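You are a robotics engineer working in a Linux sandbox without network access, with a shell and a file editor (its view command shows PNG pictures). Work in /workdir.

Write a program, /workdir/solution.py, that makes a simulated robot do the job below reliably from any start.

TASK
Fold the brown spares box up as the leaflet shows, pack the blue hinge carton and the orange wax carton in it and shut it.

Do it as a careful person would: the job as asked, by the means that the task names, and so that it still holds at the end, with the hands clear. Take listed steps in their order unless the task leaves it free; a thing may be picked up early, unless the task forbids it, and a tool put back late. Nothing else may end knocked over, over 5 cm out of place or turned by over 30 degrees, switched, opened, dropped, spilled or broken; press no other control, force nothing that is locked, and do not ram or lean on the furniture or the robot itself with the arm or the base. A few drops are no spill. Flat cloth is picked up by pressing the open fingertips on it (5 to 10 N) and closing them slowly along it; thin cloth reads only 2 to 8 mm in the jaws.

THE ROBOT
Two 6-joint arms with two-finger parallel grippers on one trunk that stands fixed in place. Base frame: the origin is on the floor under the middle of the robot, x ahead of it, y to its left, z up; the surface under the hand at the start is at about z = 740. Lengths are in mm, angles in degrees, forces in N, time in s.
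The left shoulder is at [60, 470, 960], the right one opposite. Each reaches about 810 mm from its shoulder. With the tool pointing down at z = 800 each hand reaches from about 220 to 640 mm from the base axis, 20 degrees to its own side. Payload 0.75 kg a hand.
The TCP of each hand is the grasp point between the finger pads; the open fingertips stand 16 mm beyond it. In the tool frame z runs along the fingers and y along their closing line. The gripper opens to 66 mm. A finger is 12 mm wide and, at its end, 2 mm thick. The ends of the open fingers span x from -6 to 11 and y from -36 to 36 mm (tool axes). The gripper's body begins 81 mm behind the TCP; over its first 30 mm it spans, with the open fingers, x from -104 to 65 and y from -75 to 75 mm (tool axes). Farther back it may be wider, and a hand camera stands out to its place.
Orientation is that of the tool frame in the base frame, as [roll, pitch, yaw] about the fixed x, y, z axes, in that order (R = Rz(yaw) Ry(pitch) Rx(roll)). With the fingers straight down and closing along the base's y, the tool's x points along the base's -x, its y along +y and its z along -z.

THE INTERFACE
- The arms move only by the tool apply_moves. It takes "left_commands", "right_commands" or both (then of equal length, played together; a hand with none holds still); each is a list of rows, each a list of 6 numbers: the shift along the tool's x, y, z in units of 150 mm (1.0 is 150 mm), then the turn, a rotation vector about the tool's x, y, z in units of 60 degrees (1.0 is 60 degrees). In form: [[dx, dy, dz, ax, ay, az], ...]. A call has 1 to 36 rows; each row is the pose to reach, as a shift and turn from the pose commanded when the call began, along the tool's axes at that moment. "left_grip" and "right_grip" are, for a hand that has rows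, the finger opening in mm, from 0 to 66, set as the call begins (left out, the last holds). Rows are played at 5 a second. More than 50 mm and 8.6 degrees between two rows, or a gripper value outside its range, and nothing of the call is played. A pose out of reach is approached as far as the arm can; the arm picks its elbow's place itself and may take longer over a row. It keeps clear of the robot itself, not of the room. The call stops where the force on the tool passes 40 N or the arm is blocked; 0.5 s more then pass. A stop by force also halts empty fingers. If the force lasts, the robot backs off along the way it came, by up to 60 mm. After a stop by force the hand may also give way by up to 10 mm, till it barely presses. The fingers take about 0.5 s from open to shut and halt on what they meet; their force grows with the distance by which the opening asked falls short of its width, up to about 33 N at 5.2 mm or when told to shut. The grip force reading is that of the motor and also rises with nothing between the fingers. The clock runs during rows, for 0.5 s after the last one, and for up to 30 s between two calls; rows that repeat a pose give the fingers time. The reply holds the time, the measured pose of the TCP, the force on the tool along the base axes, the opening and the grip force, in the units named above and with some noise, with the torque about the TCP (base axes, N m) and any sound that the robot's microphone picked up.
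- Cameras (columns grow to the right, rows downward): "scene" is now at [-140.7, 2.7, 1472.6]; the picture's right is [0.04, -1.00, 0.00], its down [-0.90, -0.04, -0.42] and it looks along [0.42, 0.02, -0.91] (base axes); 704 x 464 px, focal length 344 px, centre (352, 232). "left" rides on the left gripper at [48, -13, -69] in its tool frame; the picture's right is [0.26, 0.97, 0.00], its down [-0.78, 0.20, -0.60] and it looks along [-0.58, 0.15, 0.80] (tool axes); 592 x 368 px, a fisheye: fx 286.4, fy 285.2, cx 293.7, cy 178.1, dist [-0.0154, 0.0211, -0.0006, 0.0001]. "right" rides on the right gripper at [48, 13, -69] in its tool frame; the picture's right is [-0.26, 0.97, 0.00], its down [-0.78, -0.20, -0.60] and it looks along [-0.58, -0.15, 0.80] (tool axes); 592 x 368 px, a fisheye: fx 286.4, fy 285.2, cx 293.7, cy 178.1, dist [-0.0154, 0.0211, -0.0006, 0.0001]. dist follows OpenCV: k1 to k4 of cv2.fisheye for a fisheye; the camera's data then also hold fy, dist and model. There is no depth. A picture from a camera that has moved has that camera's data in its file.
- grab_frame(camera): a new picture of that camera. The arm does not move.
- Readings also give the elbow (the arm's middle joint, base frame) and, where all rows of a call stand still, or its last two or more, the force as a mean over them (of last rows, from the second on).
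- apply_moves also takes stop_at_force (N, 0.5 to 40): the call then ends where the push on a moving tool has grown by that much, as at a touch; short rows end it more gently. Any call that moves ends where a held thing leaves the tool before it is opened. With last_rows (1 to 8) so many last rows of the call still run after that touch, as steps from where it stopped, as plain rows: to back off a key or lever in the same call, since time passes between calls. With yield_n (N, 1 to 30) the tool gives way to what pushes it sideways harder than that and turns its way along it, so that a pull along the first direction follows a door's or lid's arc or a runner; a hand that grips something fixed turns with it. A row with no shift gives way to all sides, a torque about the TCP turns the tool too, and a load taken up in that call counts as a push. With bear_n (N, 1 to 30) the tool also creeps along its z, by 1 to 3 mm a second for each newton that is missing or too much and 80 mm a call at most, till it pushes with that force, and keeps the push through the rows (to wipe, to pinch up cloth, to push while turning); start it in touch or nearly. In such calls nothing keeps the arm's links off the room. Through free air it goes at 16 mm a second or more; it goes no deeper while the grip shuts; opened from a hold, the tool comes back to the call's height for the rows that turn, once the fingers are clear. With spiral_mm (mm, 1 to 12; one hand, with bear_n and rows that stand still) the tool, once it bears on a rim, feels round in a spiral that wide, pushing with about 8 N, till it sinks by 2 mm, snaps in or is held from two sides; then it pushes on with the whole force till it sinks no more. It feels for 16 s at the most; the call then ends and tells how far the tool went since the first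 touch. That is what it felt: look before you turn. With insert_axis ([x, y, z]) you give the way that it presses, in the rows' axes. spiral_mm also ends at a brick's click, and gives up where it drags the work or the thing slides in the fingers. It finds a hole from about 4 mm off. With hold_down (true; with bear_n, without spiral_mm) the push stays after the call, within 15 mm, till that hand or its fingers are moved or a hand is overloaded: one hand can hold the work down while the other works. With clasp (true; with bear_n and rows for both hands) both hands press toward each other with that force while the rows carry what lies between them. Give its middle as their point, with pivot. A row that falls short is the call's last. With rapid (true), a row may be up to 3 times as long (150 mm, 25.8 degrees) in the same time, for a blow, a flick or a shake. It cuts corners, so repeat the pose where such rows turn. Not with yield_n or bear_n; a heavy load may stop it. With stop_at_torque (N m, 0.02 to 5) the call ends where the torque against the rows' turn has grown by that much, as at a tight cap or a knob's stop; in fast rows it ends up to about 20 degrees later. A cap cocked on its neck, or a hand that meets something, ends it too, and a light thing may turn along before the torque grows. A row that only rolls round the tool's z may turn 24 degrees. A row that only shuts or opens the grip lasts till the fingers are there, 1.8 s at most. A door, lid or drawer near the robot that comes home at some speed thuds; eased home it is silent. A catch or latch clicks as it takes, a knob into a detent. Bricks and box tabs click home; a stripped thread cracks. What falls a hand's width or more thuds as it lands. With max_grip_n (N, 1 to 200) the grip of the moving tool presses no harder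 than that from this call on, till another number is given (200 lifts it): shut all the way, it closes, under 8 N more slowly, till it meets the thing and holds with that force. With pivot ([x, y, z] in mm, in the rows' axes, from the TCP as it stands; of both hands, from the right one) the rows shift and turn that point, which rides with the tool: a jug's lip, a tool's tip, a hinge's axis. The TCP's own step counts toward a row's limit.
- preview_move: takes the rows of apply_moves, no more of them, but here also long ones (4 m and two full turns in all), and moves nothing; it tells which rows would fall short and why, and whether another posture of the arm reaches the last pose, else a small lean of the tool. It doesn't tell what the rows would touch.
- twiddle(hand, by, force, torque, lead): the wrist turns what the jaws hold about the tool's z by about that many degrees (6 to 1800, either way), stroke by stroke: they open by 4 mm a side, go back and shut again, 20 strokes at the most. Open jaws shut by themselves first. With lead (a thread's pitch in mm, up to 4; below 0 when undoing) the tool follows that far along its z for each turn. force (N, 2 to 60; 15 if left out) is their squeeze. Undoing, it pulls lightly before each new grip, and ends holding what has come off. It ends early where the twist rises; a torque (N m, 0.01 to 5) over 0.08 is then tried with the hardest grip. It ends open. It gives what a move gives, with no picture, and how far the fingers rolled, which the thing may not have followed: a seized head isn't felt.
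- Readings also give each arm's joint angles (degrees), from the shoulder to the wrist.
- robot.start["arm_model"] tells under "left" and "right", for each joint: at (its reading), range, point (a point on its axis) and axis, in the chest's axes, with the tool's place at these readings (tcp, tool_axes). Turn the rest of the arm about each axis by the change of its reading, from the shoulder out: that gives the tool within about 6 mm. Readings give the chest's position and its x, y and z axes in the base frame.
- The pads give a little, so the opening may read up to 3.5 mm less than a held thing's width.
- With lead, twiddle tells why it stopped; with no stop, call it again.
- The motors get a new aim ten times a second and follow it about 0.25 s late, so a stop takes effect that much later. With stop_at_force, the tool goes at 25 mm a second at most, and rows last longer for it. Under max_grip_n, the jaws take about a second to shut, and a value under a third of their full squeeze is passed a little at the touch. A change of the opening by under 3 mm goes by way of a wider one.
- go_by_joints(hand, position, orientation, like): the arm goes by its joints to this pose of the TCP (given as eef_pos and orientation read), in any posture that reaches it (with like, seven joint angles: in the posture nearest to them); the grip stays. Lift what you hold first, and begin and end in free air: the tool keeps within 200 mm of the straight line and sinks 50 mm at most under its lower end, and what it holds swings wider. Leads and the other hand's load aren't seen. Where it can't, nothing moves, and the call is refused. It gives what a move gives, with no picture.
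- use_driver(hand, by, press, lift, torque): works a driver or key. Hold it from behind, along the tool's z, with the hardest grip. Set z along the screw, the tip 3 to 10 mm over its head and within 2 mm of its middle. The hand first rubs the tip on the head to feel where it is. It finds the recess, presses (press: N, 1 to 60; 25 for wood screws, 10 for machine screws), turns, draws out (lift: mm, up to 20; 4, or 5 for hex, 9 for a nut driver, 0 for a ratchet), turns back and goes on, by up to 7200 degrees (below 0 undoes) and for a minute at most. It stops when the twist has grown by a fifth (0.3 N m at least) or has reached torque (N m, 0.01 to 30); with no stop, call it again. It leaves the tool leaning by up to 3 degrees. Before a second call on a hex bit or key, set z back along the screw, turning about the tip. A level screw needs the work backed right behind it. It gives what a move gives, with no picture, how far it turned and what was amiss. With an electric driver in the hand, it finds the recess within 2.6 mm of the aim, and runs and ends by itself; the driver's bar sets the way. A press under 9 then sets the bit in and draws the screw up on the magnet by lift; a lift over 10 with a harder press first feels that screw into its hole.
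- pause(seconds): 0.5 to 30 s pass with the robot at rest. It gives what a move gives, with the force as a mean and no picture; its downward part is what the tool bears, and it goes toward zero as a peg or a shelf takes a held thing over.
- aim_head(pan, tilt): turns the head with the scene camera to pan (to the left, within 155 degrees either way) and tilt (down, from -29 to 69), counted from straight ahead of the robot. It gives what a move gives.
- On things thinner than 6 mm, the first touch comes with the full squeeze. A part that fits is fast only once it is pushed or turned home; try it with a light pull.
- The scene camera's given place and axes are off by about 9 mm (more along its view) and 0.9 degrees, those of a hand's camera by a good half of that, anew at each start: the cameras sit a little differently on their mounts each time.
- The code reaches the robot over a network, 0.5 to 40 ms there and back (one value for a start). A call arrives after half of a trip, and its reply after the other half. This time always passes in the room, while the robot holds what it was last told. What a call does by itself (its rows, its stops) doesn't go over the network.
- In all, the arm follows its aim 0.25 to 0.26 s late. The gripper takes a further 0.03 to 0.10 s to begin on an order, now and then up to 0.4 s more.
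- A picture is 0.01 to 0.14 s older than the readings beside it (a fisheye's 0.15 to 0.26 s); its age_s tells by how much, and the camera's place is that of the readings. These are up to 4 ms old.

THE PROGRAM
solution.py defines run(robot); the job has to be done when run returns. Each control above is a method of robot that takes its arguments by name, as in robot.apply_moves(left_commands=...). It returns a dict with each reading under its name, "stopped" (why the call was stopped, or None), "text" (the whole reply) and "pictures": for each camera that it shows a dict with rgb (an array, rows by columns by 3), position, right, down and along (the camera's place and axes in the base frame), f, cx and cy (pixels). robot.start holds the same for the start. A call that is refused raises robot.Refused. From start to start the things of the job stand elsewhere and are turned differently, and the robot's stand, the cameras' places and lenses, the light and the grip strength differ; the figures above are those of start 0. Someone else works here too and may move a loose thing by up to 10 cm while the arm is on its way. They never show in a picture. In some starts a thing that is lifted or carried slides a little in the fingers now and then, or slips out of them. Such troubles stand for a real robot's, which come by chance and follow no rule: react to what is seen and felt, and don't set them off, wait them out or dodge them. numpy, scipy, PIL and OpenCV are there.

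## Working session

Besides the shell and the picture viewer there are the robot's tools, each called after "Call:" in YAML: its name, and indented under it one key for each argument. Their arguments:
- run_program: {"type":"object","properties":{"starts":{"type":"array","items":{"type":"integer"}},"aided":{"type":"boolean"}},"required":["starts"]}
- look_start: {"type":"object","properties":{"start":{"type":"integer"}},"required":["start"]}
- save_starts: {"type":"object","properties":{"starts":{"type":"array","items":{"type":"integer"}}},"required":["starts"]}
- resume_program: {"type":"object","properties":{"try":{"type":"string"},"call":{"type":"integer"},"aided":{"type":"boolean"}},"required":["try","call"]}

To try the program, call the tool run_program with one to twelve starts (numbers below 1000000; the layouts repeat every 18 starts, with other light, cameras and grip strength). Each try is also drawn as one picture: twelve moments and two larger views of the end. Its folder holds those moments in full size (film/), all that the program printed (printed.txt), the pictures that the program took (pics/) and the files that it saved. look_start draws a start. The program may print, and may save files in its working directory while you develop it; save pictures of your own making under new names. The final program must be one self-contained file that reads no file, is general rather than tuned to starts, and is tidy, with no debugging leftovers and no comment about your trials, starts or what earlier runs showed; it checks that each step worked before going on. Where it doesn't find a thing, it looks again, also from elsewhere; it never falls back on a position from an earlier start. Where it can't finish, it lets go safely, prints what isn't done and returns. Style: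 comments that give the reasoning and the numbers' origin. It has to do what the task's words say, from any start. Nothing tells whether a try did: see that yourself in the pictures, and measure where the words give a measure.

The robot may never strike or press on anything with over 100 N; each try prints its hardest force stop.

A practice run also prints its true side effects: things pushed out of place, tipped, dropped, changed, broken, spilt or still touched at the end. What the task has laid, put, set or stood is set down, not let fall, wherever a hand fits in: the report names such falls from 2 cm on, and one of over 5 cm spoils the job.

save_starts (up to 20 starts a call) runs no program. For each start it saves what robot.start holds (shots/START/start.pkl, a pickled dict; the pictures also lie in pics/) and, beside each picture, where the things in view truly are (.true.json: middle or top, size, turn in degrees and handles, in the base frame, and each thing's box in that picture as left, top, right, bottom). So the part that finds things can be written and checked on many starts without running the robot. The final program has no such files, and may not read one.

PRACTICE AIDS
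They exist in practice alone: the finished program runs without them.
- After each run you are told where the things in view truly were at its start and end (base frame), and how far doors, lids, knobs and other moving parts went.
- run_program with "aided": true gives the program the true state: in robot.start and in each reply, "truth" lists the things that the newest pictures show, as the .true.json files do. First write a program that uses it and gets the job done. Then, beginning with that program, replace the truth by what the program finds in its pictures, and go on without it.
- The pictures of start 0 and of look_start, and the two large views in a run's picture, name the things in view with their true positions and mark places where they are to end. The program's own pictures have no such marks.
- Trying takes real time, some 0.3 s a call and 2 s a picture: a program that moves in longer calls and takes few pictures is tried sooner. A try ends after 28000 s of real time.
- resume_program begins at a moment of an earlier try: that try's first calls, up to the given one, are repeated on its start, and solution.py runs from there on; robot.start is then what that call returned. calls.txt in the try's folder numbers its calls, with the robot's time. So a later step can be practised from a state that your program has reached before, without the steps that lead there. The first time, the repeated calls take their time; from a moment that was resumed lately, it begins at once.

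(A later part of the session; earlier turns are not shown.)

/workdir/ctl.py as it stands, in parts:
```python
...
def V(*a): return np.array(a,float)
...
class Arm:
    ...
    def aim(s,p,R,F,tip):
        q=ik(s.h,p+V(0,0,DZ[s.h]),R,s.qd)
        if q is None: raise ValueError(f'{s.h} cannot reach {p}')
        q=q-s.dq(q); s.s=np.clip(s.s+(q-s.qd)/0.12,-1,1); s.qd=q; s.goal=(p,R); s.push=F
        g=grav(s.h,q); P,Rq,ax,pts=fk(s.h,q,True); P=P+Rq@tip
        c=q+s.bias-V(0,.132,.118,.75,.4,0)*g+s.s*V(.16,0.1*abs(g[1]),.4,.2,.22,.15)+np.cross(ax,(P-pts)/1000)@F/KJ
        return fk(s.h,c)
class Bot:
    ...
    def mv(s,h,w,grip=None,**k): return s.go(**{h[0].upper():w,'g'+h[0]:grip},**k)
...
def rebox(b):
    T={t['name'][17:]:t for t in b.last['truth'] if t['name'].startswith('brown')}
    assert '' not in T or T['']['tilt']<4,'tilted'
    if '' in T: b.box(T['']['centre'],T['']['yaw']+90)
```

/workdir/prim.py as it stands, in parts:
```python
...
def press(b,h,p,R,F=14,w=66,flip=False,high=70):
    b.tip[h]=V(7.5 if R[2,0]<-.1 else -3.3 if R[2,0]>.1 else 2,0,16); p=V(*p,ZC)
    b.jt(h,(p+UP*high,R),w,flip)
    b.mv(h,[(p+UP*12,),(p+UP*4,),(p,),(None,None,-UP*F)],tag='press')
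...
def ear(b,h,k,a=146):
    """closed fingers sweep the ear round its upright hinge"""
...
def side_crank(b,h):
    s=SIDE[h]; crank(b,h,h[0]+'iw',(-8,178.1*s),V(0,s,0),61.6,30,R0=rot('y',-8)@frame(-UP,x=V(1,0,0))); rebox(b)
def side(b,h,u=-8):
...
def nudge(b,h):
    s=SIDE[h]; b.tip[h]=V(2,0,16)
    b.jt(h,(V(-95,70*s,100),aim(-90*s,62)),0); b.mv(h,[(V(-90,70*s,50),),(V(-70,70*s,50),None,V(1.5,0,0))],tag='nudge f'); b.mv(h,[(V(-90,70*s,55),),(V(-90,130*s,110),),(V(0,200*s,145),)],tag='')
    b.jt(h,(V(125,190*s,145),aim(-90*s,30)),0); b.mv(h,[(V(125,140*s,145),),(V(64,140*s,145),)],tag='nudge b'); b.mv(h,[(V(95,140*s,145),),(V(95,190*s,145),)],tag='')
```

```bash
cd /workdir; cat prim.py; echo ------; cat e6.py; echo -----; cat model.py
```

```text
UP=V(0,0,1); ZC=3; OTHER={'left':'right','right':'left'}
def arc(a,c,d=12): return np.linspace(a,c,int(abs(c-a)/d)+2)[1:]
def begin(b):
    b.head(0,55)
    b.absolute('left',V(350,330,950),DOWN); b.absolute('right',V(350,-300,950),DOWN)
    b.pic('scene')
def press(b,h,p,R,F=14,w=66,flip=False,high=70):
    b.tip[h]=V(7.5 if R[2,0]<-.1 else -3.3 if R[2,0]>.1 else 2,0,16); p=V(*p,ZC)
    b.jt(h,(p+UP*high,R),w,flip)
    b.mv(h,[(p+UP*12,),(p+UP*4,),(p,),(None,None,-UP*F)],tag='press')
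def lift(b,h,d=80,grip=None,**k): b.mv(h,(b.now(h,True)[0]+UP*d,),grip,**k)
def upright(b,h,p,d,lean=0):
    """fingers down, closing along d: of the two wrist rolls the one nearer the middle"""
    n=np.cross(d,UP); n=n*np.sign(n@b.B.T@(b.C+b.B@p-V(60,470*SIDE[h],0)))
    Rs=[frame(-UP*cd(lean)+n*sd(lean),y=d*k) for k in (1,-1)]
    return min(Rs,key=lambda R:abs(ik(h,b.C+b.B@p,b.B@R)[5]))
def crank(b,h,name,hinge,d,L,a,N=14,G=12,R0=None):
    ax=np.cross(d,UP); F=-UP*N; P=V(*hinge,ZC)+d*(L+4-66.3)
    R0=upright(b,h,P,d) if R0 is None else R0; sg=np.sign(R0[:,1]@d); R=lambda t:rot(ax,t)@R0
    X=7.5 if R0[2,0]<0 else -3.3; b.tip[h]=V(X,-sg*33.3,16); b.jt(h,(P+UP*50,R(-2.6)),66)
    b.mv(h,[(P+UP*12,),(P+UP*4,),(P,),(None,None,F)],tag='down')
    b.tip[h]=V(X,-sg*31,16); b.mv(h,[(P,None,F)]*4,52,max_grip_n=G,tag='pinch')
    b.mv(h,(P,R(a),F),tag='rock',ang={name:a})
    b.tip[h]=V(X,-sg*33.3,16); b.mv(h,[(P,None,-UP*4)]*2+[(P+UP*4,R(a/2)),(P+UP*50,R(0))],66,tag='off',ang={name:a/2-6})
def carry(b,h,name,to,yaw):
    T={t['name']:t for t in b.last['truth']}[name]; keep=b.C,b.B; b.box((0,0),0); b.tip[h]=V(2,0,16)
    across=lambda y:V(-sd(y),cd(y),0); p=V(*T['centre'][:2],4); q=V(*to,4.5)
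    b.jt(h,(p+UP*60,upright(b,h,p,across(T['yaw']))),66); b.mv(h,(p,),tag=None); b.mv(h,None,30,max_grip_n=20,tag='carton')
    lift(b,h,45,tag=None); b.jt(h,(q+UP*45,upright(b,h,q,across(yaw)))); b.mv(h,(q,),tag=None); b.mv(h,None,66,tag=None); lift(b,h,100,tag=None); b.C,b.B=keep
def ear_rock(b,h,k,to=None,a=56):
    """k=+1 back wall, -1 front"""
    s=SIDE[h]; name='bw' if k>0 else 'fw'
    crank(b,h,h[0]+name[0]+'e',(88*k,105*s),V(0,s,0),63,30,R0=upright(b,h,V(90*k,105*s,0),V(0,s,0),15 if k>0 else -8)); rebox(b)
    assert angs(b).get(h[0]+name[0]+'e',20)>6
    d=V(k,0,0); ax=np.cross(d,UP); P=V(96.7*k,136*s,5.3); R0=upright(b,h,P,d); H=V(66.5*k,136*s,1.5)
    at=lambda t:(H+rot(ax,t)@(P-H+V(0,-2*s,7)),rot(ax,t)@rot('x',6*s)@R0)
    b.tip[h]=V(2,0,16); b.jt(h,(P+UP*45,R0),66)
    b.mv(h,[(P+UP*10,),(P,)],tag='at ear'); b.mv(h,None,44,max_grip_n=200,tag='ear'); assert b.a[h].w>50 or b.a[h].w==44
    b.box(*to); b.mv(h,(P+UP*2,R0),step=20,tag='drag'); press(b,'left',(12,65),aim(-105,52),w=0,F=17)
    b.mv(h,[at(0)]+[at(t) for t in arc(0,a)]+[at(a)]*6,tag='rock',ang={name:a})
    b.mv(h,[at(t) for t in arc(a,22)],tag='relax',ang={name:21})
    b.mv(h,None,66,tag=None); p,R=b.now(h,True); b.mv(h,[(p-R[:,2]*10,),(p-R[:,2]*60,)],tag='off'); rebox(b)
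def front(b):
    h='right'; R=aim(90,58); v=-42; t=angs(b)['fw']; b.tip[h]=V(2,33.3,16)
    def at(t,F=1):
        n=V(sd(t),0,cd(t))
        if t<=90: return (V(-66.5-62.5*cd(t)-1.5,v,np.interp(t,[22,55,90],[6,38,49])),None,V(4,0,2*cd(t))*F)
        r=np.interp(t,[90,130],[48,55]); return (V(-66.5-r*cd(t),v,1.5+r*sd(t))-1.5*n,None,n*5*F)
    b.tip[h]=V(2,0,16); P=V(-92,-150,3); b.jt(h,(P+UP*60,aim(90,75)),0); b.mv(h,[(P+UP*10,),(P,None,-UP*7)]+[(None,None,-UP*7)]*8,tag='flatten'); lift(b,h,60,66,ang={'rfe':0}); b.tip[h]=V(2,33.3,16)
    b.jt(h,(V(-128,v,70),R),66); b.mv(h,(V(-128,v,6),),tag='hook')
    for a in (50,90,110,130,160):
        b.mv(h,[at(x) for x in arc(t,a)],tag=f'fw {a}',ang={'fw':a,'rfe':0}); t=a
    b.wait(15)
    b.mv(h,[at(x,0) for x in arc(t,90,20)]+[(V(-100,v,40),),(V(-100,v-30,90),)],tag='free',ang={'fw':90}); rebox(b)
def back(b,top=149):
    h='right'; b.tip[h]=V(2,0,16)
    def at(t,v=120,F=0):
        e=np.interp(t,[22,150],[20,-16]); al=np.interp(t,[22,90,150],[22,-10,-20])
        return (on({'bw':t,'rlw':e},'rlw',208,-v),rot('y',90-t)@rot('z',-e)@rot('x',al)@aim(90,0,180),F*(V(-sd(t),0,0)*2-UP*np.interp(t,[22,90],[0,3])))
    b.go((V(12,75,60),),(V(60,-250,130),),tag=None); press(b,'left',(15,200),aim(-100,50),w=0,F=17,high=50)
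    R=rot('y',85)@rot('z',-24)@rot('x',22)@aim(90,0,180); t=32
    b.jt(h,(V(185,-200,90),R),66); b.mv(h,[(V(185,-185,56),),(V(196,-120,56),)],tag='fork'); b.mv(h,at(t),tag=None); b.mv(h,None,0,max_grip_n=15,tag='clamp',ang={'rlw':18,'bw':t})
    for a in (56,90,110,130,top):
        b.mv(h,[at(x,F=1) for x in arc(t,a)],tag=f'bw {a}',ang={'bw':a,'rlw':np.interp(a,[22,150],[20,-16]),'rbe':0}); t=a
    b.mv(h,(None,None,V(1,0,-5)),tag='vertical')
    unpress(b,'left',70); R=aim(-90,58); b.tip['left']=V(2,0,16); P=lambda t,off=0:on({'bw':t},'bw',131,50,-1.5-off)
    b.jt('left',(P(141)+UP*45,R),0); b.mv('left',(P(141),),tag='on wall')
    b.go([(P(146),None,-UP*12),(P(160),None,-UP*20)],(*at(152)[:2],-UP*3),tag='over',ang={'bw':158,'l':-8},step=8); b.wait(15); t=152
    b.mv('left',[(P(146),),(P(138),),(P(141)+UP*60,)],tag='up',ang={'bw':145,'l':8}); press(b,'left',(15,200),aim(-100,50),w=0,F=12,high=70)
    b.mv(h,[at(x,F=(x-94)/65) for x in arc(t,94)],tag='94',ang={'bw':94,'rlw':0,'l':0})
    b.mv(h,None,66); b.mv(h,at(94,200),tag='free'); rebox(b)
def unpress(b,h,d=60):
    p=b.now(h,True)[0]; b.mv(h,[(None,),(p+UP*9,),(p+UP*d,)],tag=None)
def ear(b,h,k,a=146):
    """closed fingers sweep the ear round its upright hinge"""
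    s=SIDE[h]; wall='bw' if k>0 else 'fw'; name=h[0]+wall[0]+'e'; b.tip[h]=V(2,0,16); R=lambda t:aim(*[np.interp(t,[0,146],x) for x in (V([105,62],[40,40],[30,90]) if k>0 else V([70,95],[68,38],[10,25]))*V([-s],[1],[-s])]); W=91; t0=angs(b).get(name,b.ang.get(name,0))
    def at(t,r=48,off=3,F=0):
        A={wall:W,name:t}; return (on(A,name,k*(66.5+np.interp(t,[-10,60],[19,28])),s*(105+r),-1.5-off),R(t),place(A)[name][0][:,2]*F)
    p=at(t0,48,20)[0]
    b.jt(h,(p+V(0,25*s*(k>0),55),R(t0)),0); b.mv(h,(p,),tag='ear0')
    for t0,t in ((t0,50),(50,100),(100,a)): b.mv(h,[at(x,F=1.3) for x in arc(t0,t)],tag=f'ear {t}',ang={name:t})
    b.wait(2)
    b.mv(h,[at(x) for x in arc(a,65,25)]+[(at(65)[0]+V(0,20*s,50),)],tag='ear off',ang={name:80}); rebox(b)
def side_crank(b,h):
    s=SIDE[h]; crank(b,h,h[0]+'iw',(-8,178.1*s),V(0,s,0),61.6,30,R0=rot('y',-8)@frame(-UP,x=V(1,0,0))); rebox(b)
def side(b,h,u=-8):
    s=SIDE[h]; c=h[0]; R=lambda el:rot('x',s*(el-90))@rot('y',-7)@frame(-UP,x=V(1,0,0)); W=40
    A=lambda o,t:{c+'ow':o,c+'wt':np.interp(t,[10,20,45,130],[0,4,18,92]),c+'iw':t-np.interp(t,[10,20,45,130],[0,4,18,92])}; P=lambda v,z:V(u,s*v,z)
    def at(o,t,F=3,r=26,off=2,el=76):
        a=A(o,t); n=place(a)[c+'iw'][0][:,2]; return (on(a,c+'iw',u,s*(178.1+r),-off),R(el),n*F)
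    b.tip[h]=V(2,-s*W/2,16); b.jt(h,(P(254,40),R(76)),W)
    b.mv(h,[(P(250,15),),(P(247,2.5),),(P(233,2.5),None,V(0,-s,0))],W,max_grip_n=200,tag='hook')
    b.mv(h,[(at(o,19,r=61.6)[0]+R(76)[:,2]*10,None,V(0,-3*s,1.5)) for o in arc(0,24)],step=12,tag='lift',ang=A(24,20))
    b.mv(h,[at(o,20,2.5,np.interp(o,[24,45,80],[52,46,40])) for o in arc(24,84)],tag='84',ang=A(84,20))
    b.mv(h,[at(o,10,0,40) for o in arc(84,42,20)]+[(P(215,90),),(P(225,125),),(P(250,125),)],tag='let go',ang=A(45,10))
    b.tip[h]=V(2,s*(W/2+1),16)
    b.mv(h,[(P(212,70),),(P(185,72),),(P(150,88),),at(89,25,2.5)],tag='90',ang=A(89,25)); t0=25
    for t1 in (50,70,90,110,130):
        b.mv(h,[at(90,t,F=6.5,el=80) for t in arc(t0,t1)],tag=f'b{t1}',ang=A(90,t1)); t0=t1
    assert b.now(h)[0][2]<58
    b.tip[h]=V(2,0,16)
    b.mv(h,(P(98,34),R(86),-UP*5),24,tag='w24',ang=A(90,155))
    b.mv(h,(P(105,26),R(90),-UP*4),12,tag='w12',ang=A(90,175))
    b.mv(h,None,0,tag='w0',ang={c+'wt':90,c+'iw':90})
    b.mv(h,None,30,tag='open'); lift(b,h,70)
def shift(b,h,to,yaw):
    b.tip[h]=V(2,0,16); P=V(-66.5,0,16); R=upright(b,h,P,V(1,0,0))
    b.jt(h,(P+UP*75,R),40); b.mv(h,(P,),tag=None); b.mv(h,None,0,max_grip_n=200,tag='wall')
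    b.box(to,yaw); b.mv(h,(P+UP*.5,R),step=20,tag='shift'); b.mv(h,None,40,tag=None); lift(b,h,75); rebox(b)
def nudge(b,h):
    s=SIDE[h]; b.tip[h]=V(2,0,16)
    b.jt(h,(V(-95,70*s,100),aim(-90*s,62)),0); b.mv(h,[(V(-90,70*s,50),),(V(-70,70*s,50),None,V(1.5,0,0))],tag='nudge f'); b.mv(h,[(V(-90,70*s,55),),(V(-90,130*s,110),),(V(0,200*s,145),)],tag='')
    b.jt(h,(V(125,190*s,145),aim(-90*s,30)),0); b.mv(h,[(V(125,140*s,145),),(V(64,140*s,145),)],tag='nudge b'); b.mv(h,[(V(95,140*s,145),),(V(95,190*s,145),)],tag='')
------
def main(b):
    rebox(b); press(b,'left',(-20,66),aim(-80,50,-5),w=0,F=14,high=90)
    ear(b,'right',1); ear(b,'right',-1); nudge(b,'right'); side_crank(b,'right'); side(b,'right')
-----
def _rect(u0,u1,v0,v1): return [(u0,v0),(u1,v0),(u1,v1),(u0,v1)]
def _sym(p): return p+[(u,-v) for u,v in p[::-1]]
PAN={'base':(None,(0,0),(1,0),_rect(-66.5,66.5,-108.3,108.3)),
 'fw':('base',(-66.5,0),(-1,0),_rect(-129,-66.5,-105,105)),
 'bw':('base',(66.5,0),(1,0),_rect(66.5,129.8,-105,105)),
 'l':('bw',(129.8,0),(1,0),_rect(129.8,259,-97.6,97.6)),
 'tf':('l',(259,0),(1,0),_sym([(259,94),(292,94),(308,87),(315,70)]))}
for _k,_s in (('l',1),('r',-1)):
    _m=lambda p,f=1:[(u*f,v*_s) for u,v in p]
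    _ear=[(69,105),(70,164),(74,168),(111,168),(123.5,143),(126.5,105)]
    PAN[_k+'fe']=('fw',(0,105*_s),(0,_s),_m(_ear,-1)); PAN[_k+'be']=('bw',(0,105*_s),(0,_s),_m(_ear))
    PAN[_k+'ow']=('base',(0,108.3*_s),(0,_s),_m(_rect(-66.5,66.5,108.3,171.3)))
    PAN[_k+'wt']=(_k+'ow',(0,171.3*_s),(0,_s),_m(_rect(-63,63,171.3,178.1)))
    PAN[_k+'iw']=(_k+'wt',(0,178.1*_s),(0,_s),_m([(-63,178.1),(63,178.1),(60,239.7),(-60,239.7)]))
    PAN[_k+'lw']=('l',(0,97.6*_s),(0,_s),_m([(130,97.6),(134,112),(147,127),(168,142),(190,152),(233,152),(251,97.6)]))
def place(ang):
    T={}
    for n,(par,h,d,poly) in PAN.items():
        if par is None: T[n]=(np.eye(3),np.zeros(3)); continue
        R=rot([d[1],-d[0],0],ang.get(n,0)); c=V(*h,1.5); R0,t0=T[par]; T[n]=(R0@R,R0@(c-R@c)+t0)
    return T
def on(ang,n,u,v,w=0): R,t=place(ang)[n]; return R@V(u,v,1.5+w)+t
def _boxpts(x,y,z,d=8):
    g=[np.linspace(a,b,int(abs(b-a)/d)+2) for a,b in (x,y,z)]; P=np.stack(np.meshgrid(*g),-1).reshape(-1,3)
    return P[np.isin(P[:,0],x)|np.isin(P[:,1],y)|np.isin(P[:,2],z)]
def hand(w,h):
    o={}
    for s,n in ((1,'f+'),(-1,'f-')):
        P=[]
        for d in list(np.arange(0,75,2.))+[80,88,96]:
            xs=np.linspace(-3.3-d*.335,7.5+d*.305,9) if d<76 else np.linspace(-19,21,9)
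            P+=[(x,s*(w/2+y),16-d) for x in xs for y in np.linspace(min(d*.11,10),min(1.8+d*.44,28),4)]
        o[n]=np.array(P)
    o['rail']=_boxpts((-30,30),(-76,76),(-112,-80)); o['cam']=_boxpts((30,72),(-13*SIDE[h]-12,-13*SIDE[h]+12),(-101,-69))
    o['d405']=np.r_[_boxpts((-118,-59),(-21,21),(-150,-99)),_boxpts((-60,22),(-25,25),(-145,-112))]
    o['wrist']=_boxpts((-25,25),(-35,35),(-230,-140))
    return o
def pdist(P,T,poly):
    Q=(P-T[1])@T[0]-[0,0,1.5]; A=np.array(poly,float); B=np.roll(A,-1,0); D=B-A; E=Q[:,None,:2]-A
    t=np.clip((E*D).sum(-1)/(D*D).sum(-1),0,1); d=np.linalg.norm(E-t[...,None]*D,axis=-1).min(1)
    c=D[:,0]*E[...,1]-D[:,1]*E[...,0]; d[(c>0).all(1)|(c<0).all(1)]=0
    return np.hypot(d,Q[:,2])-1.5
def clear(ang,hands,cx=None,lim=8,B=np.eye(3)):
    """hands: {h:(tip point,R,tip,w)} in box frame; lists what is nearer than lim"""
    from scipy.spatial import cKDTree
    T=place(ang); o=[]; W={}
    for h,(p,R,tip,w) in hands.items():
        W[h]={n:(P-tip)@R.T+p for n,P in hand(w,h).items()}
        for n,P in W[h].items():
            far=np.linalg.norm(P-p,axis=1)>14
            for k in PAN:
                d=pdist(P[far],T[k],PAN[k][3]); i=d.argmin()
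                if d[i]<(-1.3 if n[0]=='f' else lim): o.append(f'{h[0]}.{n}-{k} {d[i]:.0f}'+(f'@{np.linalg.norm(P[far][i]-p):.0f}' if n[0]=='f' else ''))
            if P[far,2].min()<(0 if n[0]=='f' else lim): o.append(f'{h[0]}.{n}-table {P[:,2].min():.0f}')
            if cx:
                d=np.hypot(np.maximum(P@B[0]+cx-176,0),np.maximum(abs(P[:,2]-72)-23,0)).min()
                if d<15: o.append(f'{h[0]}.{n}-chest {d:.0f}')
    if len(W)==2:
        d=min((cKDTree(A).query(B)[0].min(),a,b) for a,A in W['left'].items() for b,B in W['right'].items())
        if d[0]<35: o.append(f'HANDS {d[0]:.0f} {d[1]} {d[2]}')
    return o
def aim(az,el,roll=0):
    """tool pointing along azimuth az (0=+u, 90=+v), el below the horizontal; roll 0 = camera mount on top"""
    return rot('z',az)@rot('y',el)@TOOL@rot('z',roll)
```

```bash
cd /workdir; cat kin.py; echo ------; cat wrap.py; echo -----; cat mk.py; echo ----; cat mock.py; echo ----; cat plan.py; echo; echo ----; cat lg.py
```

```text
SIDE={'left':1,'right':-1}
def _rx(a): c,s=np.cos(a),np.sin(a); return np.array([[1,0,0],[0,c,-s],[0,s,c]])
def _ry(a): c,s=np.cos(a),np.sin(a); return np.array([[c,0,s],[0,1,0],[-s,0,c]])
def _rz(a): c,s=np.cos(a),np.sin(a); return np.array([[c,-s,0],[s,c,0],[0,0,1]])
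TOOL=np.array([[0,0,1.],[0,1,0],[-1,0,0]])
def fk(h,q,full=False):
    s=SIDE[h]; a=np.radians(q)
    p0=np.array([60.,470*s,960]); R0=_rz(-s*a[0]); R1=R0@_ry(a[1])
    p1=p0+R1@[60,0,300]; R2=R1@_ry(a[2]-np.pi/2)
    p2=p1+R2@[300,0,0]; R3=R2@_rx(-s*a[3]); R4=R3@_ry(a[4]); R5=R4@_rx(-s*a[5])
    p=p2+R4@[199.8,0,0]
    if full:
        ax=np.array([[0,0,-s],R0[:,1],R0[:,1],-s*R2[:,0],R3[:,1],-s*R4[:,0]]); pts=np.array([p0,p0,p1,p2,p2,p2])
        return p,R5@TOOL,ax,pts
    return p,R5@TOOL
def ik(h,p,R,near=None):
    s=SIDE[h]; w=p-199.8*R[:,2]-[60,470*s,960]
    yaw=np.arctan2(w[1],w[0]); r=np.hypot(w[0],w[1]); d=np.hypot(r,w[2]); L=np.hypot(60,300)
    if d>L+300: return None
    el=np.arctan2(w[2],r); up=el+np.arccos((L*L+d*d-9e4)/(2*L*d)); fore=el-np.arccos((9e4+d*d-L*L)/(600*d))
    q2=np.pi/2-up-np.arctan2(60,300); q3=np.pi/2-fore-q2
    M=(_rz(yaw)@_ry(-fore)).T@R@TOOL.T
    b=np.arccos(np.clip(M[0,0],-1,1)); a=np.arctan2(M[1,0],-M[2,0]); c=np.arctan2(M[0,1],M[0,2])
    sols=[np.degrees([-s*yaw,q2,q3,-s*a,b,-s*c]),np.degrees([-s*yaw,q2,q3,-s*a+np.pi,-b,-s*c+np.pi])]
    sols=[(x+180)%360-180 for x in sols]
    return sols[0] if near is None else min(sols,key=lambda x:np.abs(x-near).sum())
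def jq(r,h): return np.delete(np.array(r[h+'_joint angles'],float),2)
def grav(h,q):
    p,R,ax,pts=fk(h,q,True)
    ms=[(0.8,pts[1]+0.7*(pts[2]-pts[1]),1),(0.85,pts[2]+0.6*(pts[3]-pts[2]),2),(0.9,pts[3]+0.45*(p-pts[3]),4)]
    return np.array([sum(m*np.cross((c-pts[j])/1000,[0,0,-9.81])@ax[j] for m,c,k in ms if k>=j) for j in range(6)])
------
def run(robot):
    import traceback,builtins
    b=Bot(robot)
    if STATE:
        b.n=STATE[0]; A,b.tip,b.C,b.B,b.ang=pickle.loads(STATE[1])
        for h in A:
            vars(b.a[h]).update(A[h])
            if type(robot).__name__=='Mock': robot.c[h]=A[h]['cmd']; robot.q[h]=A[h]['q']; robot.st[h+'_grip_width']=A[h]['w']; robot.set(b.ang,b.C,b.B); b.last=robot.st
    try: main(b)
    except Exception: builtins.print(traceback.format_exc()[-160:])
    pickle.dump(b.saved,open('saved.pkl','wb')); pickle.dump(b.pics,open('pics.pkl','wb'))
-----
# usage: mk.py exp.py [run call]  -> solution.py for an experiment (optionally resumed), then mock it
import sys,glob,pickle,os
st=None
if len(sys.argv)>2:
    n=int(sys.argv[3]); st=(n,pickle.load(open(glob.glob(f'runs/{sys.argv[2]}*')[0]+'/saved.pkl','rb'))[n])
open('solution.py','w').write(open('ctl.py').read()+open('kin.py').read()+open('model.py').read()+open('prim.py').read()+open(sys.argv[1]).read()+f'STATE={st!r}\n'+open('wrap.py').read())
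os.system('python3 mock.py')
----
"""Kinematic stand-in for the robot: catches typos, row limits and reach before a real try."""
import sys,os,pickle,json,runpy,numpy as np
from scipy.spatial.transform import Rotation as Rot
exec(open('/workdir/kin.py').read())
class Mock:
    class Refused(Exception): pass
    def __init__(s,n):
        s.start=pickle.load(open(f'/workdir/shots/{n}/start.pkl','rb'))
        s.start['truth']=json.load(open(f'/workdir/shots/{n}/pics/000_scene.true.json'))['things']
        s.start['truth']+=[{'name':'brown spares box '+' '.join(n),'now':0} for n in 'fw l tf rlw'.split()]
        for t in s.start['truth']:
            if 'now' in t: t['now']=float(os.environ.get('ANG',40))
        s.st=dict(s.start); s.n=0; s.pics=0
        s.c={h:(np.array(s.st[h+'_eef_pos']),Rot.from_euler('xyz',s.st[h+'_orientation'],degrees=True).as_matrix()) for h in SIDE}
        s.q={h:jq(s.st,h) for h in SIDE}
    def set(s,ang,C,B):
        s.start['truth']=s.st['truth']=[t for t in s.start['truth'] if 'carton' in t['name']]+[{'name':'brown spares box','centre':list(C),'yaw':np.degrees(np.arctan2(B[1,0],B[0,0]))-90,'tilt':0}]+[{'name':'brown spares box '+' '.join(n),'now':ang.get(n,0)} for n in 'fw bw l tf'.split()+[a+c for a in 'lr' for c in 'fe be ow wt iw lw'.split()]]
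    def apply_moves(s,**k):
        s.n+=1; s.st=dict(s.st)
        for h in SIDE:
            rows=k.get(h+'_commands')
            if rows is None: continue
            json.dumps(k); assert 1<=len(rows)<=36
            p0,R0=s.c[h]; warn=None
            for r in rows:
                assert len(r)==6
                p=p0+R0@np.array(r[:3])*150; R=R0@Rot.from_rotvec(np.radians(60)*np.array(r[3:])).as_matrix()
                assert np.linalg.norm(p-s.c[h][0])<=50 and np.degrees(Rot.from_matrix(R@s.c[h][1].T).magnitude())<=8.6,(h,s.n)
                s.c[h]=p,R; q=ik(h,p,R,s.q[h])
                if q is None or q[2]<12: warn=f'reach {p.round()}'
                else:
                    if q[1]>70 or q[2]>178 or q[4]>126 or q[4]<-105 or abs(q[3])>175 or abs(q[5])>175: warn=f'limit {q.round()}'
                    if np.abs(q-s.q[h]).max()>25: warn=f'jump {s.q[h].round()} {q.round()}'
                    s.q[h]=q
            if warn: print('MOCK call',s.n,h,warn)
            s.st[h+'_eef_pos']=list(p); s.st[h+'_orientation']=list(Rot.from_matrix(R).as_euler('xyz',degrees=True))
            s.st[h+'_joint angles']=[round(float(x),1) for x in np.insert(s.q[h],2,0)]
            if h+'_grip' in k: s.st[h+'_grip_width']=k[h+'_grip']
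        s.st['t']+=0.5+0.2*len(k.get('left_commands') or k['right_commands'])
        return s.st
    def go_by_joints(s,hand,position,orientation,like=None):
        s.c[hand]=np.array(position),Rot.from_euler('xyz',orientation,degrees=True).as_matrix(); s.q[hand]=ik(hand,*s.c[hand],None if like is None else np.delete(like,2))
        return s.apply_moves(**{hand+'_commands':[[0]*6]})
    def grab_frame(s,camera): s.n+=1; s.pics+=1; return {'pictures':{camera:s.start['pictures'][camera]},'truth':s.start['truth']}
    def aim_head(s,pan,tilt): s.n+=1; return s.st
    def pause(s,seconds): s.n+=1; return s.st
    def preview_move(s,**k): return {'text':''}
if __name__=='__main__':
    m=Mock(int(sys.argv[1]) if len(sys.argv)>1 else 3); os.makedirs('/tmp/mock',exist_ok=True); os.chdir('/tmp/mock')
    runpy.run_path('/workdir/solution.py')['run'](m); print('mock ok',m.n,'calls',m.pics,'pics',round(m.st['t']),'s')
----
import os; os.makedirs('/tmp/mock',exist_ok=True); os.chdir('/tmp/mock')
for f in ('ctl','kin','model'): exec(open(f'/workdir/{f}.py').read())
print=builtins.print
def chk(tag,ang,hands,C=(310,0),yaw=0):
    o=''
    for h,(p,R,tip,w) in hands.items():
        B=rot('z',yaw); q=ik(h,V(*C,740)+B@(p-R@tip),B@R); o+=f' {h[0]}{None if q is None else q.round().astype(int).tolist()}'
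    print(tag,o,*clear(ang,hands,C[0],B=rot('z',yaw)),sep=' | ')
import functools
@functools.lru_cache(None)
def hpts(w,h):
    H=hand(w,h); return np.r_[H['f+'][::2],H['f-'][::2]],np.concatenate([H[k] for k in ('rail','cam','d405','wrist')])[::2]
def score(h,ang,p,R,tip,w,C,yaw,skip=()):
    B=rot('z',yaw); q=ik(h,V(*C,740)+B@(p-R@tip),B@R)
    if q is None or q[1]>67 or q[2]<25 or q[4]>120 or abs(q[3])>168 or abs(q[5])>168: return None
    Fi,Bo=[(X-tip)@R.T+p for X in hpts(w,h)]; d=np.linalg.norm(Fi-p,axis=1); Fi=Fi[d>14]; d=d[d>14]
    body=min(Bo[:,2].min(),np.hypot(np.maximum(Bo@B[0]+C[0]-176,0),np.maximum(abs(Bo[:,2]-72)-23,0)).min()-10)
    if body<3: return None
    if OBST[0] is not None: body=min(body,OBST[0].query(np.r_[Fi[::3],Bo],distance_upper_bound=80)[0].min()-10)
    if body<3: return None
    T=place(ang); fin=(Fi[:,2]/d).min()
    for k in PAN:
        if k in ('base','lwt','rwt'): continue
        body=min(body,pdist(Bo,T[k],PAN[k][3]).min())
        if body<3: return None
        if k not in skip: fin=min(fin,(pdist(Fi,T[k],PAN[k][3])/d).min())
    return body,np.degrees(fin),q
def best(h,ang,p,tip=TIP,w=0,C=(425,0),yaw=0,AZ=range(-30,151,12),EL=range(30,91,10),RO=range(-180,180,22),skip=(),n=8):
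    o=[]
    for az in AZ:
        for el in EL:
            for ro in RO:
                r=score(h,ang,p,aim(-SIDE[h]*az,el,ro),tip,w,C,yaw,skip)
                if r: o.append((min(r[0],r[2][4]-3,r[1]*2+15),az,el,ro,*r))
    for s,az,el,ro,b,f,q in sorted(o,key=lambda x:-x[0])[:n]: print(f'  az{az} el{el} ro{ro}: body {b:.0f} fing {f:.0f} q',q.round().astype(int))
OBST=[None]
def obstacles(L):
    from scipy.spatial import cKDTree
    OBST[0]=cKDTree(np.concatenate([(X-tip)@R.T+p for h,p,R,tip,w in L for X in hpts(w,h)])) if L else None

----
import sys,glob,re
# prints a run's log, showing only the angles and box pose that changed
last={}
for i,l in enumerate(open(glob.glob(f'runs/{sys.argv[1]}*')[0]+'/log.txt')):
    l=re.sub(' +',' ',l.rstrip()).replace('[ ','[')
    def ch(m):
        k,v=m.group(1),m.group(2); same=k in last and (abs(int(last[k])-int(v))<2 if k!='box' else last[k]==v)
        if not same: last[k]=v
        return '' if same else m.group(0)
    l=re.sub(r' (\w+)=(-?\d+)(?= |$)',ch,l); l=re.sub(r' (box) (\S+ y\S+ t\d+)',ch,l)
    l=re.sub(r'(-?\d+\.\d*)(?=[ \]])',lambda m:str(round(float(m.group(1)))),l) if l[:1]=='#' and len(sys.argv)<4 else l
    if i+1>=int(sys.argv[2] if len(sys.argv)>2 else 1): print(l.replace(' ]',']'))
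```

```bash
cd /workdir; cat > e6.py <<'E'
def main(b):
    rebox(b); b.mv('right',(V(-40,-230,150),)); press(b,'left',(-16,62),aim(-80,50,-5),w=0,F=14,high=90)
    ear(b,'right',1); ear(b,'right',-1); nudge(b,'right'); side_crank(b,'right'); side(b,'right')
E
python3 mk.py e6.py 036 100; python3 lg.py 039 | tail -40
```

```text
#103 press | l[41, 41, 100, 74, 25, -104] | l.rail-lfe 4
#104 None | r[15, 53, 65, 58, 71, -80] | l.rail-lfe 4
#105 ear0 | r[18, 61, 60, 60, 68, -81] | l.rail-lfe 4 | r.f+-rbe -1@29
#106 ear 50 | r[21, 42, 100, 81, 46, -76] | l.rail-lfe 4
#107 ear 100 | r[30, 38, 108, 105, 32, -62] | l.rail-lfe 4
#108 ear 146 | r[37, 40, 105, 127, 21, -49] | l.rail-lfe 4
#110 ear off | r[21, 32, 107, 80, 45, -65] | l.rail-lfe 4
#111 None | r[48, 15, 121, 23, 24, -26] | l.rail-lfe 4
#112 ear0 | r[48, 24, 122, 34, 15, -37] | l.rail-lfe 4
#113 ear 50 | r[34, 29, 114, 67, 24, -82] | l.rail-lfe 4 | r.f--rfe -1@15
#114 ear 100 | r[32, 36, 107, 81, 34, -98] | l.rail-lfe 4
#115 ear 146 | r[33, 41, 104, 91, 43, -107] | l.rail-lfe 4
#117 ear off | r[30, 22, 114, 61, 31, -78] | l.rail-lfe 4
#118 None | r[47, 21, 107, 38, 34, -66] | l.rail-lfe 4
#119 nudge f | r[44, 30, 104, 44, 31, -75] | l.rail-lfe 4 | r.f--fw -1@17
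#120  | r[24, 17, 104, 37, 51, -83] | l.rail-lfe 4
#121 None | r[9, 40, 81, 72, 66, -112] | l.rail-lfe 4
#122 nudge b | r[17, 33, 95, 79, 58, -117] | l.rail-lfe 4
#123  | r[10, 36, 90, 74, 64, -117] | l.rail-lfe 4
#124 None | r[36, 26, 105, 1, 41, -139] | l.rail-lfe 4
#125 down | r[36, 33, 106, 0, 33, -138] | l.rail-lfe 4 | r.f+-table -0
#126 pinch | r[36, 33, 105, 0, 34, -138] | l.rail-lfe 4 | r.f+-riw -1@58
#127 rock | r[47, 46, 81, -22, 72, -120] | l.rail-lfe 4 | r.rail-rfe 6
#128 off | r[37, 27, 103, -2, 43, -136] | l.rail-lfe 4
#129 None | r[28, 23, 115, 22, 30, -163] | l.rail-lfe 4
#130 hook | r[30, 29, 112, 23, 25, -162] | l.rail-lfe 4
#131 lift | r[32, 23, 109, 18, 35, -154] | l.rail-lfe 4
#132 84 | r[44, 28, 88, 11, 49, -137] | l.rail-lfe 4
#133 let go | r[28, 12, 110, 17, 44, -156] | l.rail-lfe 4
#134 90 | r[41, 27, 96, 13, 43, -141] | l.rail-lfe 4
#135 b50 | r[43, 30, 91, 8, 47, -136] | l.rail-lfe 4
#136 b70 | r[44, 32, 89, 7, 46, -135] | l.rail-lfe 4
#137 b90 | r[44, 33, 89, 7, 45, -135] | l.rail-lfe 4
#138 b110 | r[44, 34, 90, 8, 44, -135] | l.rail-lfe 4
#139 b130 | r[44, 35, 91, 8, 42, -135] | l.rail-lfe 4
#140 w24 | r[46, 39, 85, 2, 48, -129] | l.rail-lfe 4 | r.f+-rfe -1@21
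#141 w12 | r[47, 41, 83, -2, 51, -127] | l.rail-lfe 4 | r.f+-rfe -1@16
#142 w0 | r[47, 41, 83, -2, 51, -127] | l.rail-lfe 4 | r.f+-rfe -1@25 | r.f+-row -1@34 | r.f--riw -1@36
#143 open | r[47, 41, 83, -2, 51, -127] | l.rail-lfe 4
#144  | r[47, 34, 81, -1, 60, -128] | l.rail-lfe 4
mock ok 44 calls 0 pics 69 s
#137 press L [-18 66 3] e[0 0 0] F[-9 11 26] w0 box 438,15,741 y7 t0 bw=92 fw=92 lbe=-31 lfe=-36 liw=16 l=2 rbe=80 riw=16
#139 hook R [-8 -234 4] e[0 -5 -1] F[-9 -6 4] w50 box 439,15,741 y7 t0 rfe=86
#140 lift R [-7 -201 68] e[-1 5 2] F[0 0 -8] w50 bw=89 riw=31 row=22 rwt=8
#141 90 R [-10 -92 96] e[-2 6 2] F[-13 -13 2] w50 bw=86 fw=90 rbe=90 rfe=90 riw=29 row=90
STOP stopped in row 2 (right hand): the held thing left the tool; the comma
#143 narrow L [-17 65 3] e[1 -1 0] F[-4 4 15] w0 R [-7 -111 99] e[1 -2 7] F[-8 -6 6] w9 rbe=86 rfe=88 riw=47 row=67
#144 in R [0 -120 74] e[8 -6 13] F[-5 -9 14] w15 box 442,19,741 y8 t0 rbe=81 riw=54 row=41 rwt=42
#145 clamp R [0 -121 74] e[8 -6 12] F[-5 -8 14] w15 riw=45 rwt=52
#146 swing R [2 -144 66] e[10 -7 12] F[-13 -15 5] w5 box 443,20,741 y8 t0 rfe=86 riw=48 row=20
#147 swing R [2 -157 48] e[10 -1 10] F[-8 -10 4] w2 box 443,19,741 y8 t0 riw=58 row=2
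#148 swing R [1 -153 39] e[9 13 23] F[-5 -4 17] w2 riw=103 rwt=19
#149 wait riw=105
#150 back R [1 -160 49] e[9 -5 11] F[13 9 1] w2 riw=74 row=4 rwt=32
#151 open R [-2 -154 49] e[6 1 10] F[7 7 -6] w26 riw=63 row=13 rwt=28
#152 out R [-16 -123 139] e[4 3 11] F[3 2 -6] w26 riw=57
#153 behind R [-6 -155 102] e[2 2 12] F[0 0 5] w48 row=22
#154 90 R [-5 -62 86] e[3 5 9] F[-12 -8 1] w48 riw=78 row=39 rwt=36
#155 b100 R [-5 -59 76] e[3 5 16] F[-10 -5 17] w48 rbe=86 riw=85 row=37 rwt=38
#156 b120 R [-5 -57 76] e[3 11 29] F[-3 2 29] w48 rbe=90 row=39
#157 b135 R [-4 -56 77] e[4 17 38] F[-5 0 39] w48 rbe=93 rfe=90
STOP stopped in row 1 (right hand): the force on the tool passed its limit
```

Call:
resume_program:
  try: "036_start3"
  call: 100
  aided: true

```text
start 3: the program ran to its end; ended at 281 s after 45 calls; force stops 0; side effects: spares box is still touched; picture: runs/040_start3/film.png
truly, at the start (base frame, mm): brown spares box middle [304.0, 30.0, 741.0], turned -93.0 degrees; blue hinge carton middle [433.0, 365.0, 749.0], turned 136.0 degrees; brown spares box inside top [308.0, 30.0, 743.0], turned -93.0 degrees; orange wax carton middle [458.0, -264.0, 749.0], turned 51.0 degrees; brown spares box left wall top middle [314.0, 205.0, 741.0], turned to 0.0 degrees (shut 90.0, open 0.0); brown spares box left outer wall middle [312.0, 170.0, 741.0], turned to 0.0 degrees (shut 90.0, open 0.0); brown spares box left back ear middle [408.0, 159.0, 741.0], turned to 0.0 degrees (shut 90.0, open 0.0); brown spares box left inner wall middle [316.0, 239.0, 741.0], turned to 0.0 degrees (shut 90.0, open 0.0); brown spares box right outer wall middle [296.0, -110.0, 741.0], turned to 0.0 degrees (shut 90.0, open 0.0); brown spares box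 right back ear middle [392.0, -110.0, 741.0], turned to 0.0 degrees (shut 90.0, open 0.0); brown spares box right wall top middle [294.0, -144.0, 741.0], turned to 0.0 degrees (shut 90.0, open 0.0); brown spares box right inner wall middle [292.0, -179.0, 741.0], turned to 0.0 degrees (shut 90.0, open 0.0); brown spares box right front ear middle [199.0, -99.0, 741.0], turned to -0.0 degrees (shut 90.0, open 0.0); brown spares box left front ear middle [215.0, 170.0, 741.0], turned to -0.0 degrees (shut 90.0, open 0.0); brown spares box left lid wing middle [507.0, 139.0, 741.0], turned to 0.0 degrees (shut 90.0, open 0.0); brown spares box back wall middle [402.0, 24.0, 741.0], turned to -0.0 degrees (shut 90.0, open 0.0)
truly, at the end (base frame, mm): brown spares box middle [434.0, 13.0, 741.0], turned -85.0 degrees; blue hinge carton middle [397.0, 451.0, 749.0], turned -180.0 degrees; brown spares box inside top [438.0, 14.0, 743.0], turned -85.0 degrees; orange wax carton middle [517.0, -289.0, 749.0], turned 90.0 degrees; brown spares box right inner wall middle [444.0, -109.0, 814.0], turned to 59.7 degrees (shut 90.0, open 0.0); brown spares box right wall top middle [446.0, -135.0, 794.0], turned to 36.0 degrees (shut 90.0, open 0.0); brown spares box left outer wall middle [423.0, 153.0, 742.0], turned to 0.1 degrees (shut 90.0, open 0.0); brown spares box front wall middle [366.0, 8.0, 773.0], turned to 87.7 degrees (shut 90.0, open 0.0); brown spares box right front ear middle [405.0, -97.0, 773.0], turned to 85.3 degrees (shut 90.0, open 0.0); brown spares box right outer wall middle [444.0, -115.0, 766.0], turned to 50.4 degrees (shut 90.0, open 0.0); brown spares box left front ear middle [339.0, 135.0, 771.0], turned to -36.4 degrees (shut 90.0, open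 0.0); brown spares box right back ear middle [483.0, -92.0, 775.0], turned to 82.2 degrees (shut 90.0, open 0.0); brown spares box right lid wing middle [522.0, -101.0, 870.0], turned to 1.3 degrees (shut 90.0, open 0.0); brown spares box back wall middle [504.0, 19.0, 773.0], turned to 83.9 degrees (shut 90.0, open 0.0); brown spares box left wall top middle [420.0, 188.0, 742.0], turned to -0.6 degrees (shut 90.0, open 0.0); brown spares box left back ear middle [509.0, 150.0, 770.0], turned to -31.2 degrees (shut 90.0, open 0.0)
truly, parts that move: brown spares box left wall top turns from 90 (shut) to 0 (open) degrees: 0 at the start, -1 to 2.1 on the way, -0.6 at the end; brown spares box left outer wall turns from 90 (shut) to 0 (open) degrees: 0 at the start, -5.1 to 1.9 on the way, 0.1 at the end; brown spares box left back ear turns from 90 (shut) to 0 (open) degrees: 0 at the start, -59.9 to 0.2 on the way, -31.2 at the end; brown spares box left inner wall turns from 90 (shut) to 0 (open) degrees: 0 at the start, 0 to 2.9 on the way, 0.6 at the end; brown spares box right outer wall turns from 90 (shut) to 0 (open) degrees: 0 at the start, -5 to 90.4 on the way, 50.4 at the end; brown spares box right back ear turns from 90 (shut) to 0 (open) degrees: 0 at the start, -59.9 to 143.9 on the way, 82.2 at the end; brown spares box right wall top turns from 90 (shut) to 0 (open) degrees: 0 at the start, -0.7 to 70 on the way, 36 at the end; brown spares box right inner wall turns from 90 (shut) to 0 (open) degrees: 0 at the start, 0 to 112.2 on the way, 59.7 at the end
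```

```bash
cd /workdir; python3 lg.py 040
```

```text
#101 R [-41 -233 150] e[-1 -3 0] F[11 8 -2] w40 box 426,11,741 y1 t0 lbe=-31 lfe=-36 rbe=-31 rfe=-37
#103 press L [-18 61 3] e[-2 -1 0] F[-8 9 25] w0 bw=89 fw=90
#105 ear0 R [111 -133 21] e[0 -1 0] F[-16 -6 6] w0 box 427,11,741 y1 t0
#106 ear 50 R [28 -138 26] e[-4 1 -1] F[13 2 -9] w0 rbe=56
#107 ear 100 R [17 -100 29] e[-1 1 0] F[11 4 -10] w0 rbe=100
#108 ear 146 R [35 -68 30] e[0 0 1] F[-7 -7 5] w0 bw=86 rbe=143
#109 wait
#110 ear off R [24 -151 78] e[0 -2 -1] F[10 5 -9] w0 rbe=80
#112 ear0 R [-113 -131 20] e[-1 -1 -1] F[1 1 4] w0 box 427,10,741 y1 t0
#113 ear 50 R [-31 -139 27] e[1 0 0] F[-8 -5 5] w0 box 430,12,741 y3 t0 fw=93 rfe=46
#114 ear 100 R [-20 -100 29] e[-2 1 0] F[-9 -4 6] w0 fw=91 rfe=106
#115 ear 146 R [-36 -67 29] e[-1 1 0] F[-6 -6 6] w0 fw=86 rfe=152
#116 wait box 431,12,741 y3 t0
#117 ear off R [-25 -150 76] e[-1 -1 -2] F[9 6 -8] w0 rfe=84
#119 nudge f R [-72 -72 49] e[-2 -2 -1] F[-15 -11 9] w0 box 433,13,741 y4 t0 fw=92
#120 R [1 -204 146] e[1 -4 1] F[-9 -4 0] w0.0
#122 nudge b R [66 -140 144] e[2 0 -1] F[14 3 -6] w0 bw=92 l=4 rlw=5
#123 R [98 -193 145] e[3 -3 0] F[15 3 -8] w0 l=2
#126 down R [-11 -179 2] e[-3 -1 -1] F[1 2 17] w66.0
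#127 pinch R [-10 -178 2] e[-2 -1 -1] F[-2 -2 18] w60.5
#128 rock R [-10 -178 2] e[-2 0 -1] F[-7 -7 21] w59 riw=32 rwt=2
#129 off R [-7 -178 51] e[1 0 -2] F[12 7 -5] w66 riw=9
#131 hook R [-7 -238 1] e[1 -5 -2] F[-6 -6 6] w40.8
#132 lift R [-6 -212 64] e[1 4 2] F[3 0 -9] w41 bw=89 riw=24 row=18 rwt=10
#133 84 R [-8 -103 110] e[0 5 0] F[-9 -10 0] w41 bw=85 fw=89 rbe=89 rfe=89 riw=21 row=83 rwt=8
#134 let go R [-7 -253 125] e[1 -3 0] F[13 5 -3] w40 riw=12
#135 90 R [-13 -98 95] e[-5 2 -1] F[-7 -7 2] w40 box 434,13,741 y4 t0 bw=83 riw=31 row=89
#136 b50 R [-13 -85 85] e[-5 2 -4] F[-10 -10 3] w40 riw=48 rwt=16
#137 b70 R [-13 -80 76] e[-5 0 -4] F[-7 -8 7] w40 riw=52 rwt=30
#138 b90 R [-13 -79 62] e[-5 -2 -8] F[-10 -8 6] w40 rwt=57
#139 b110 R [-12 -80 52] e[-4 -4 -8] F[2 2 7] w41 riw=63 rwt=66
#140 b130 R [-11 -88 42] e[-3 -8 -7] F[0 4 7] w41 riw=82 rwt=70
#141 w24 R [-12 -100 28] e[-4 -2 -6] F[-10 -8 4] w24 riw=95 rwt=65
#142 w12 R [-11 -105 22] e[-3 0 -4] F[-9 -7 4] w12 riw=109 rwt=67
#143 w0 R [-11 -106 22] e[-3 -1 -4] F[-3 -3 5] w8 box 434,13,741 y5 t0 riw=112
#144 open R [-11 -106 22] e[-3 -1 -4] F[-5 -3 4] w30 riw=104 rwt=62
#145 R [-9 -103 97] e[-1 2 1] F[2 2 -8] w30 rbe=82 rfe=85 riw=60 row=50 rwt=36
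```

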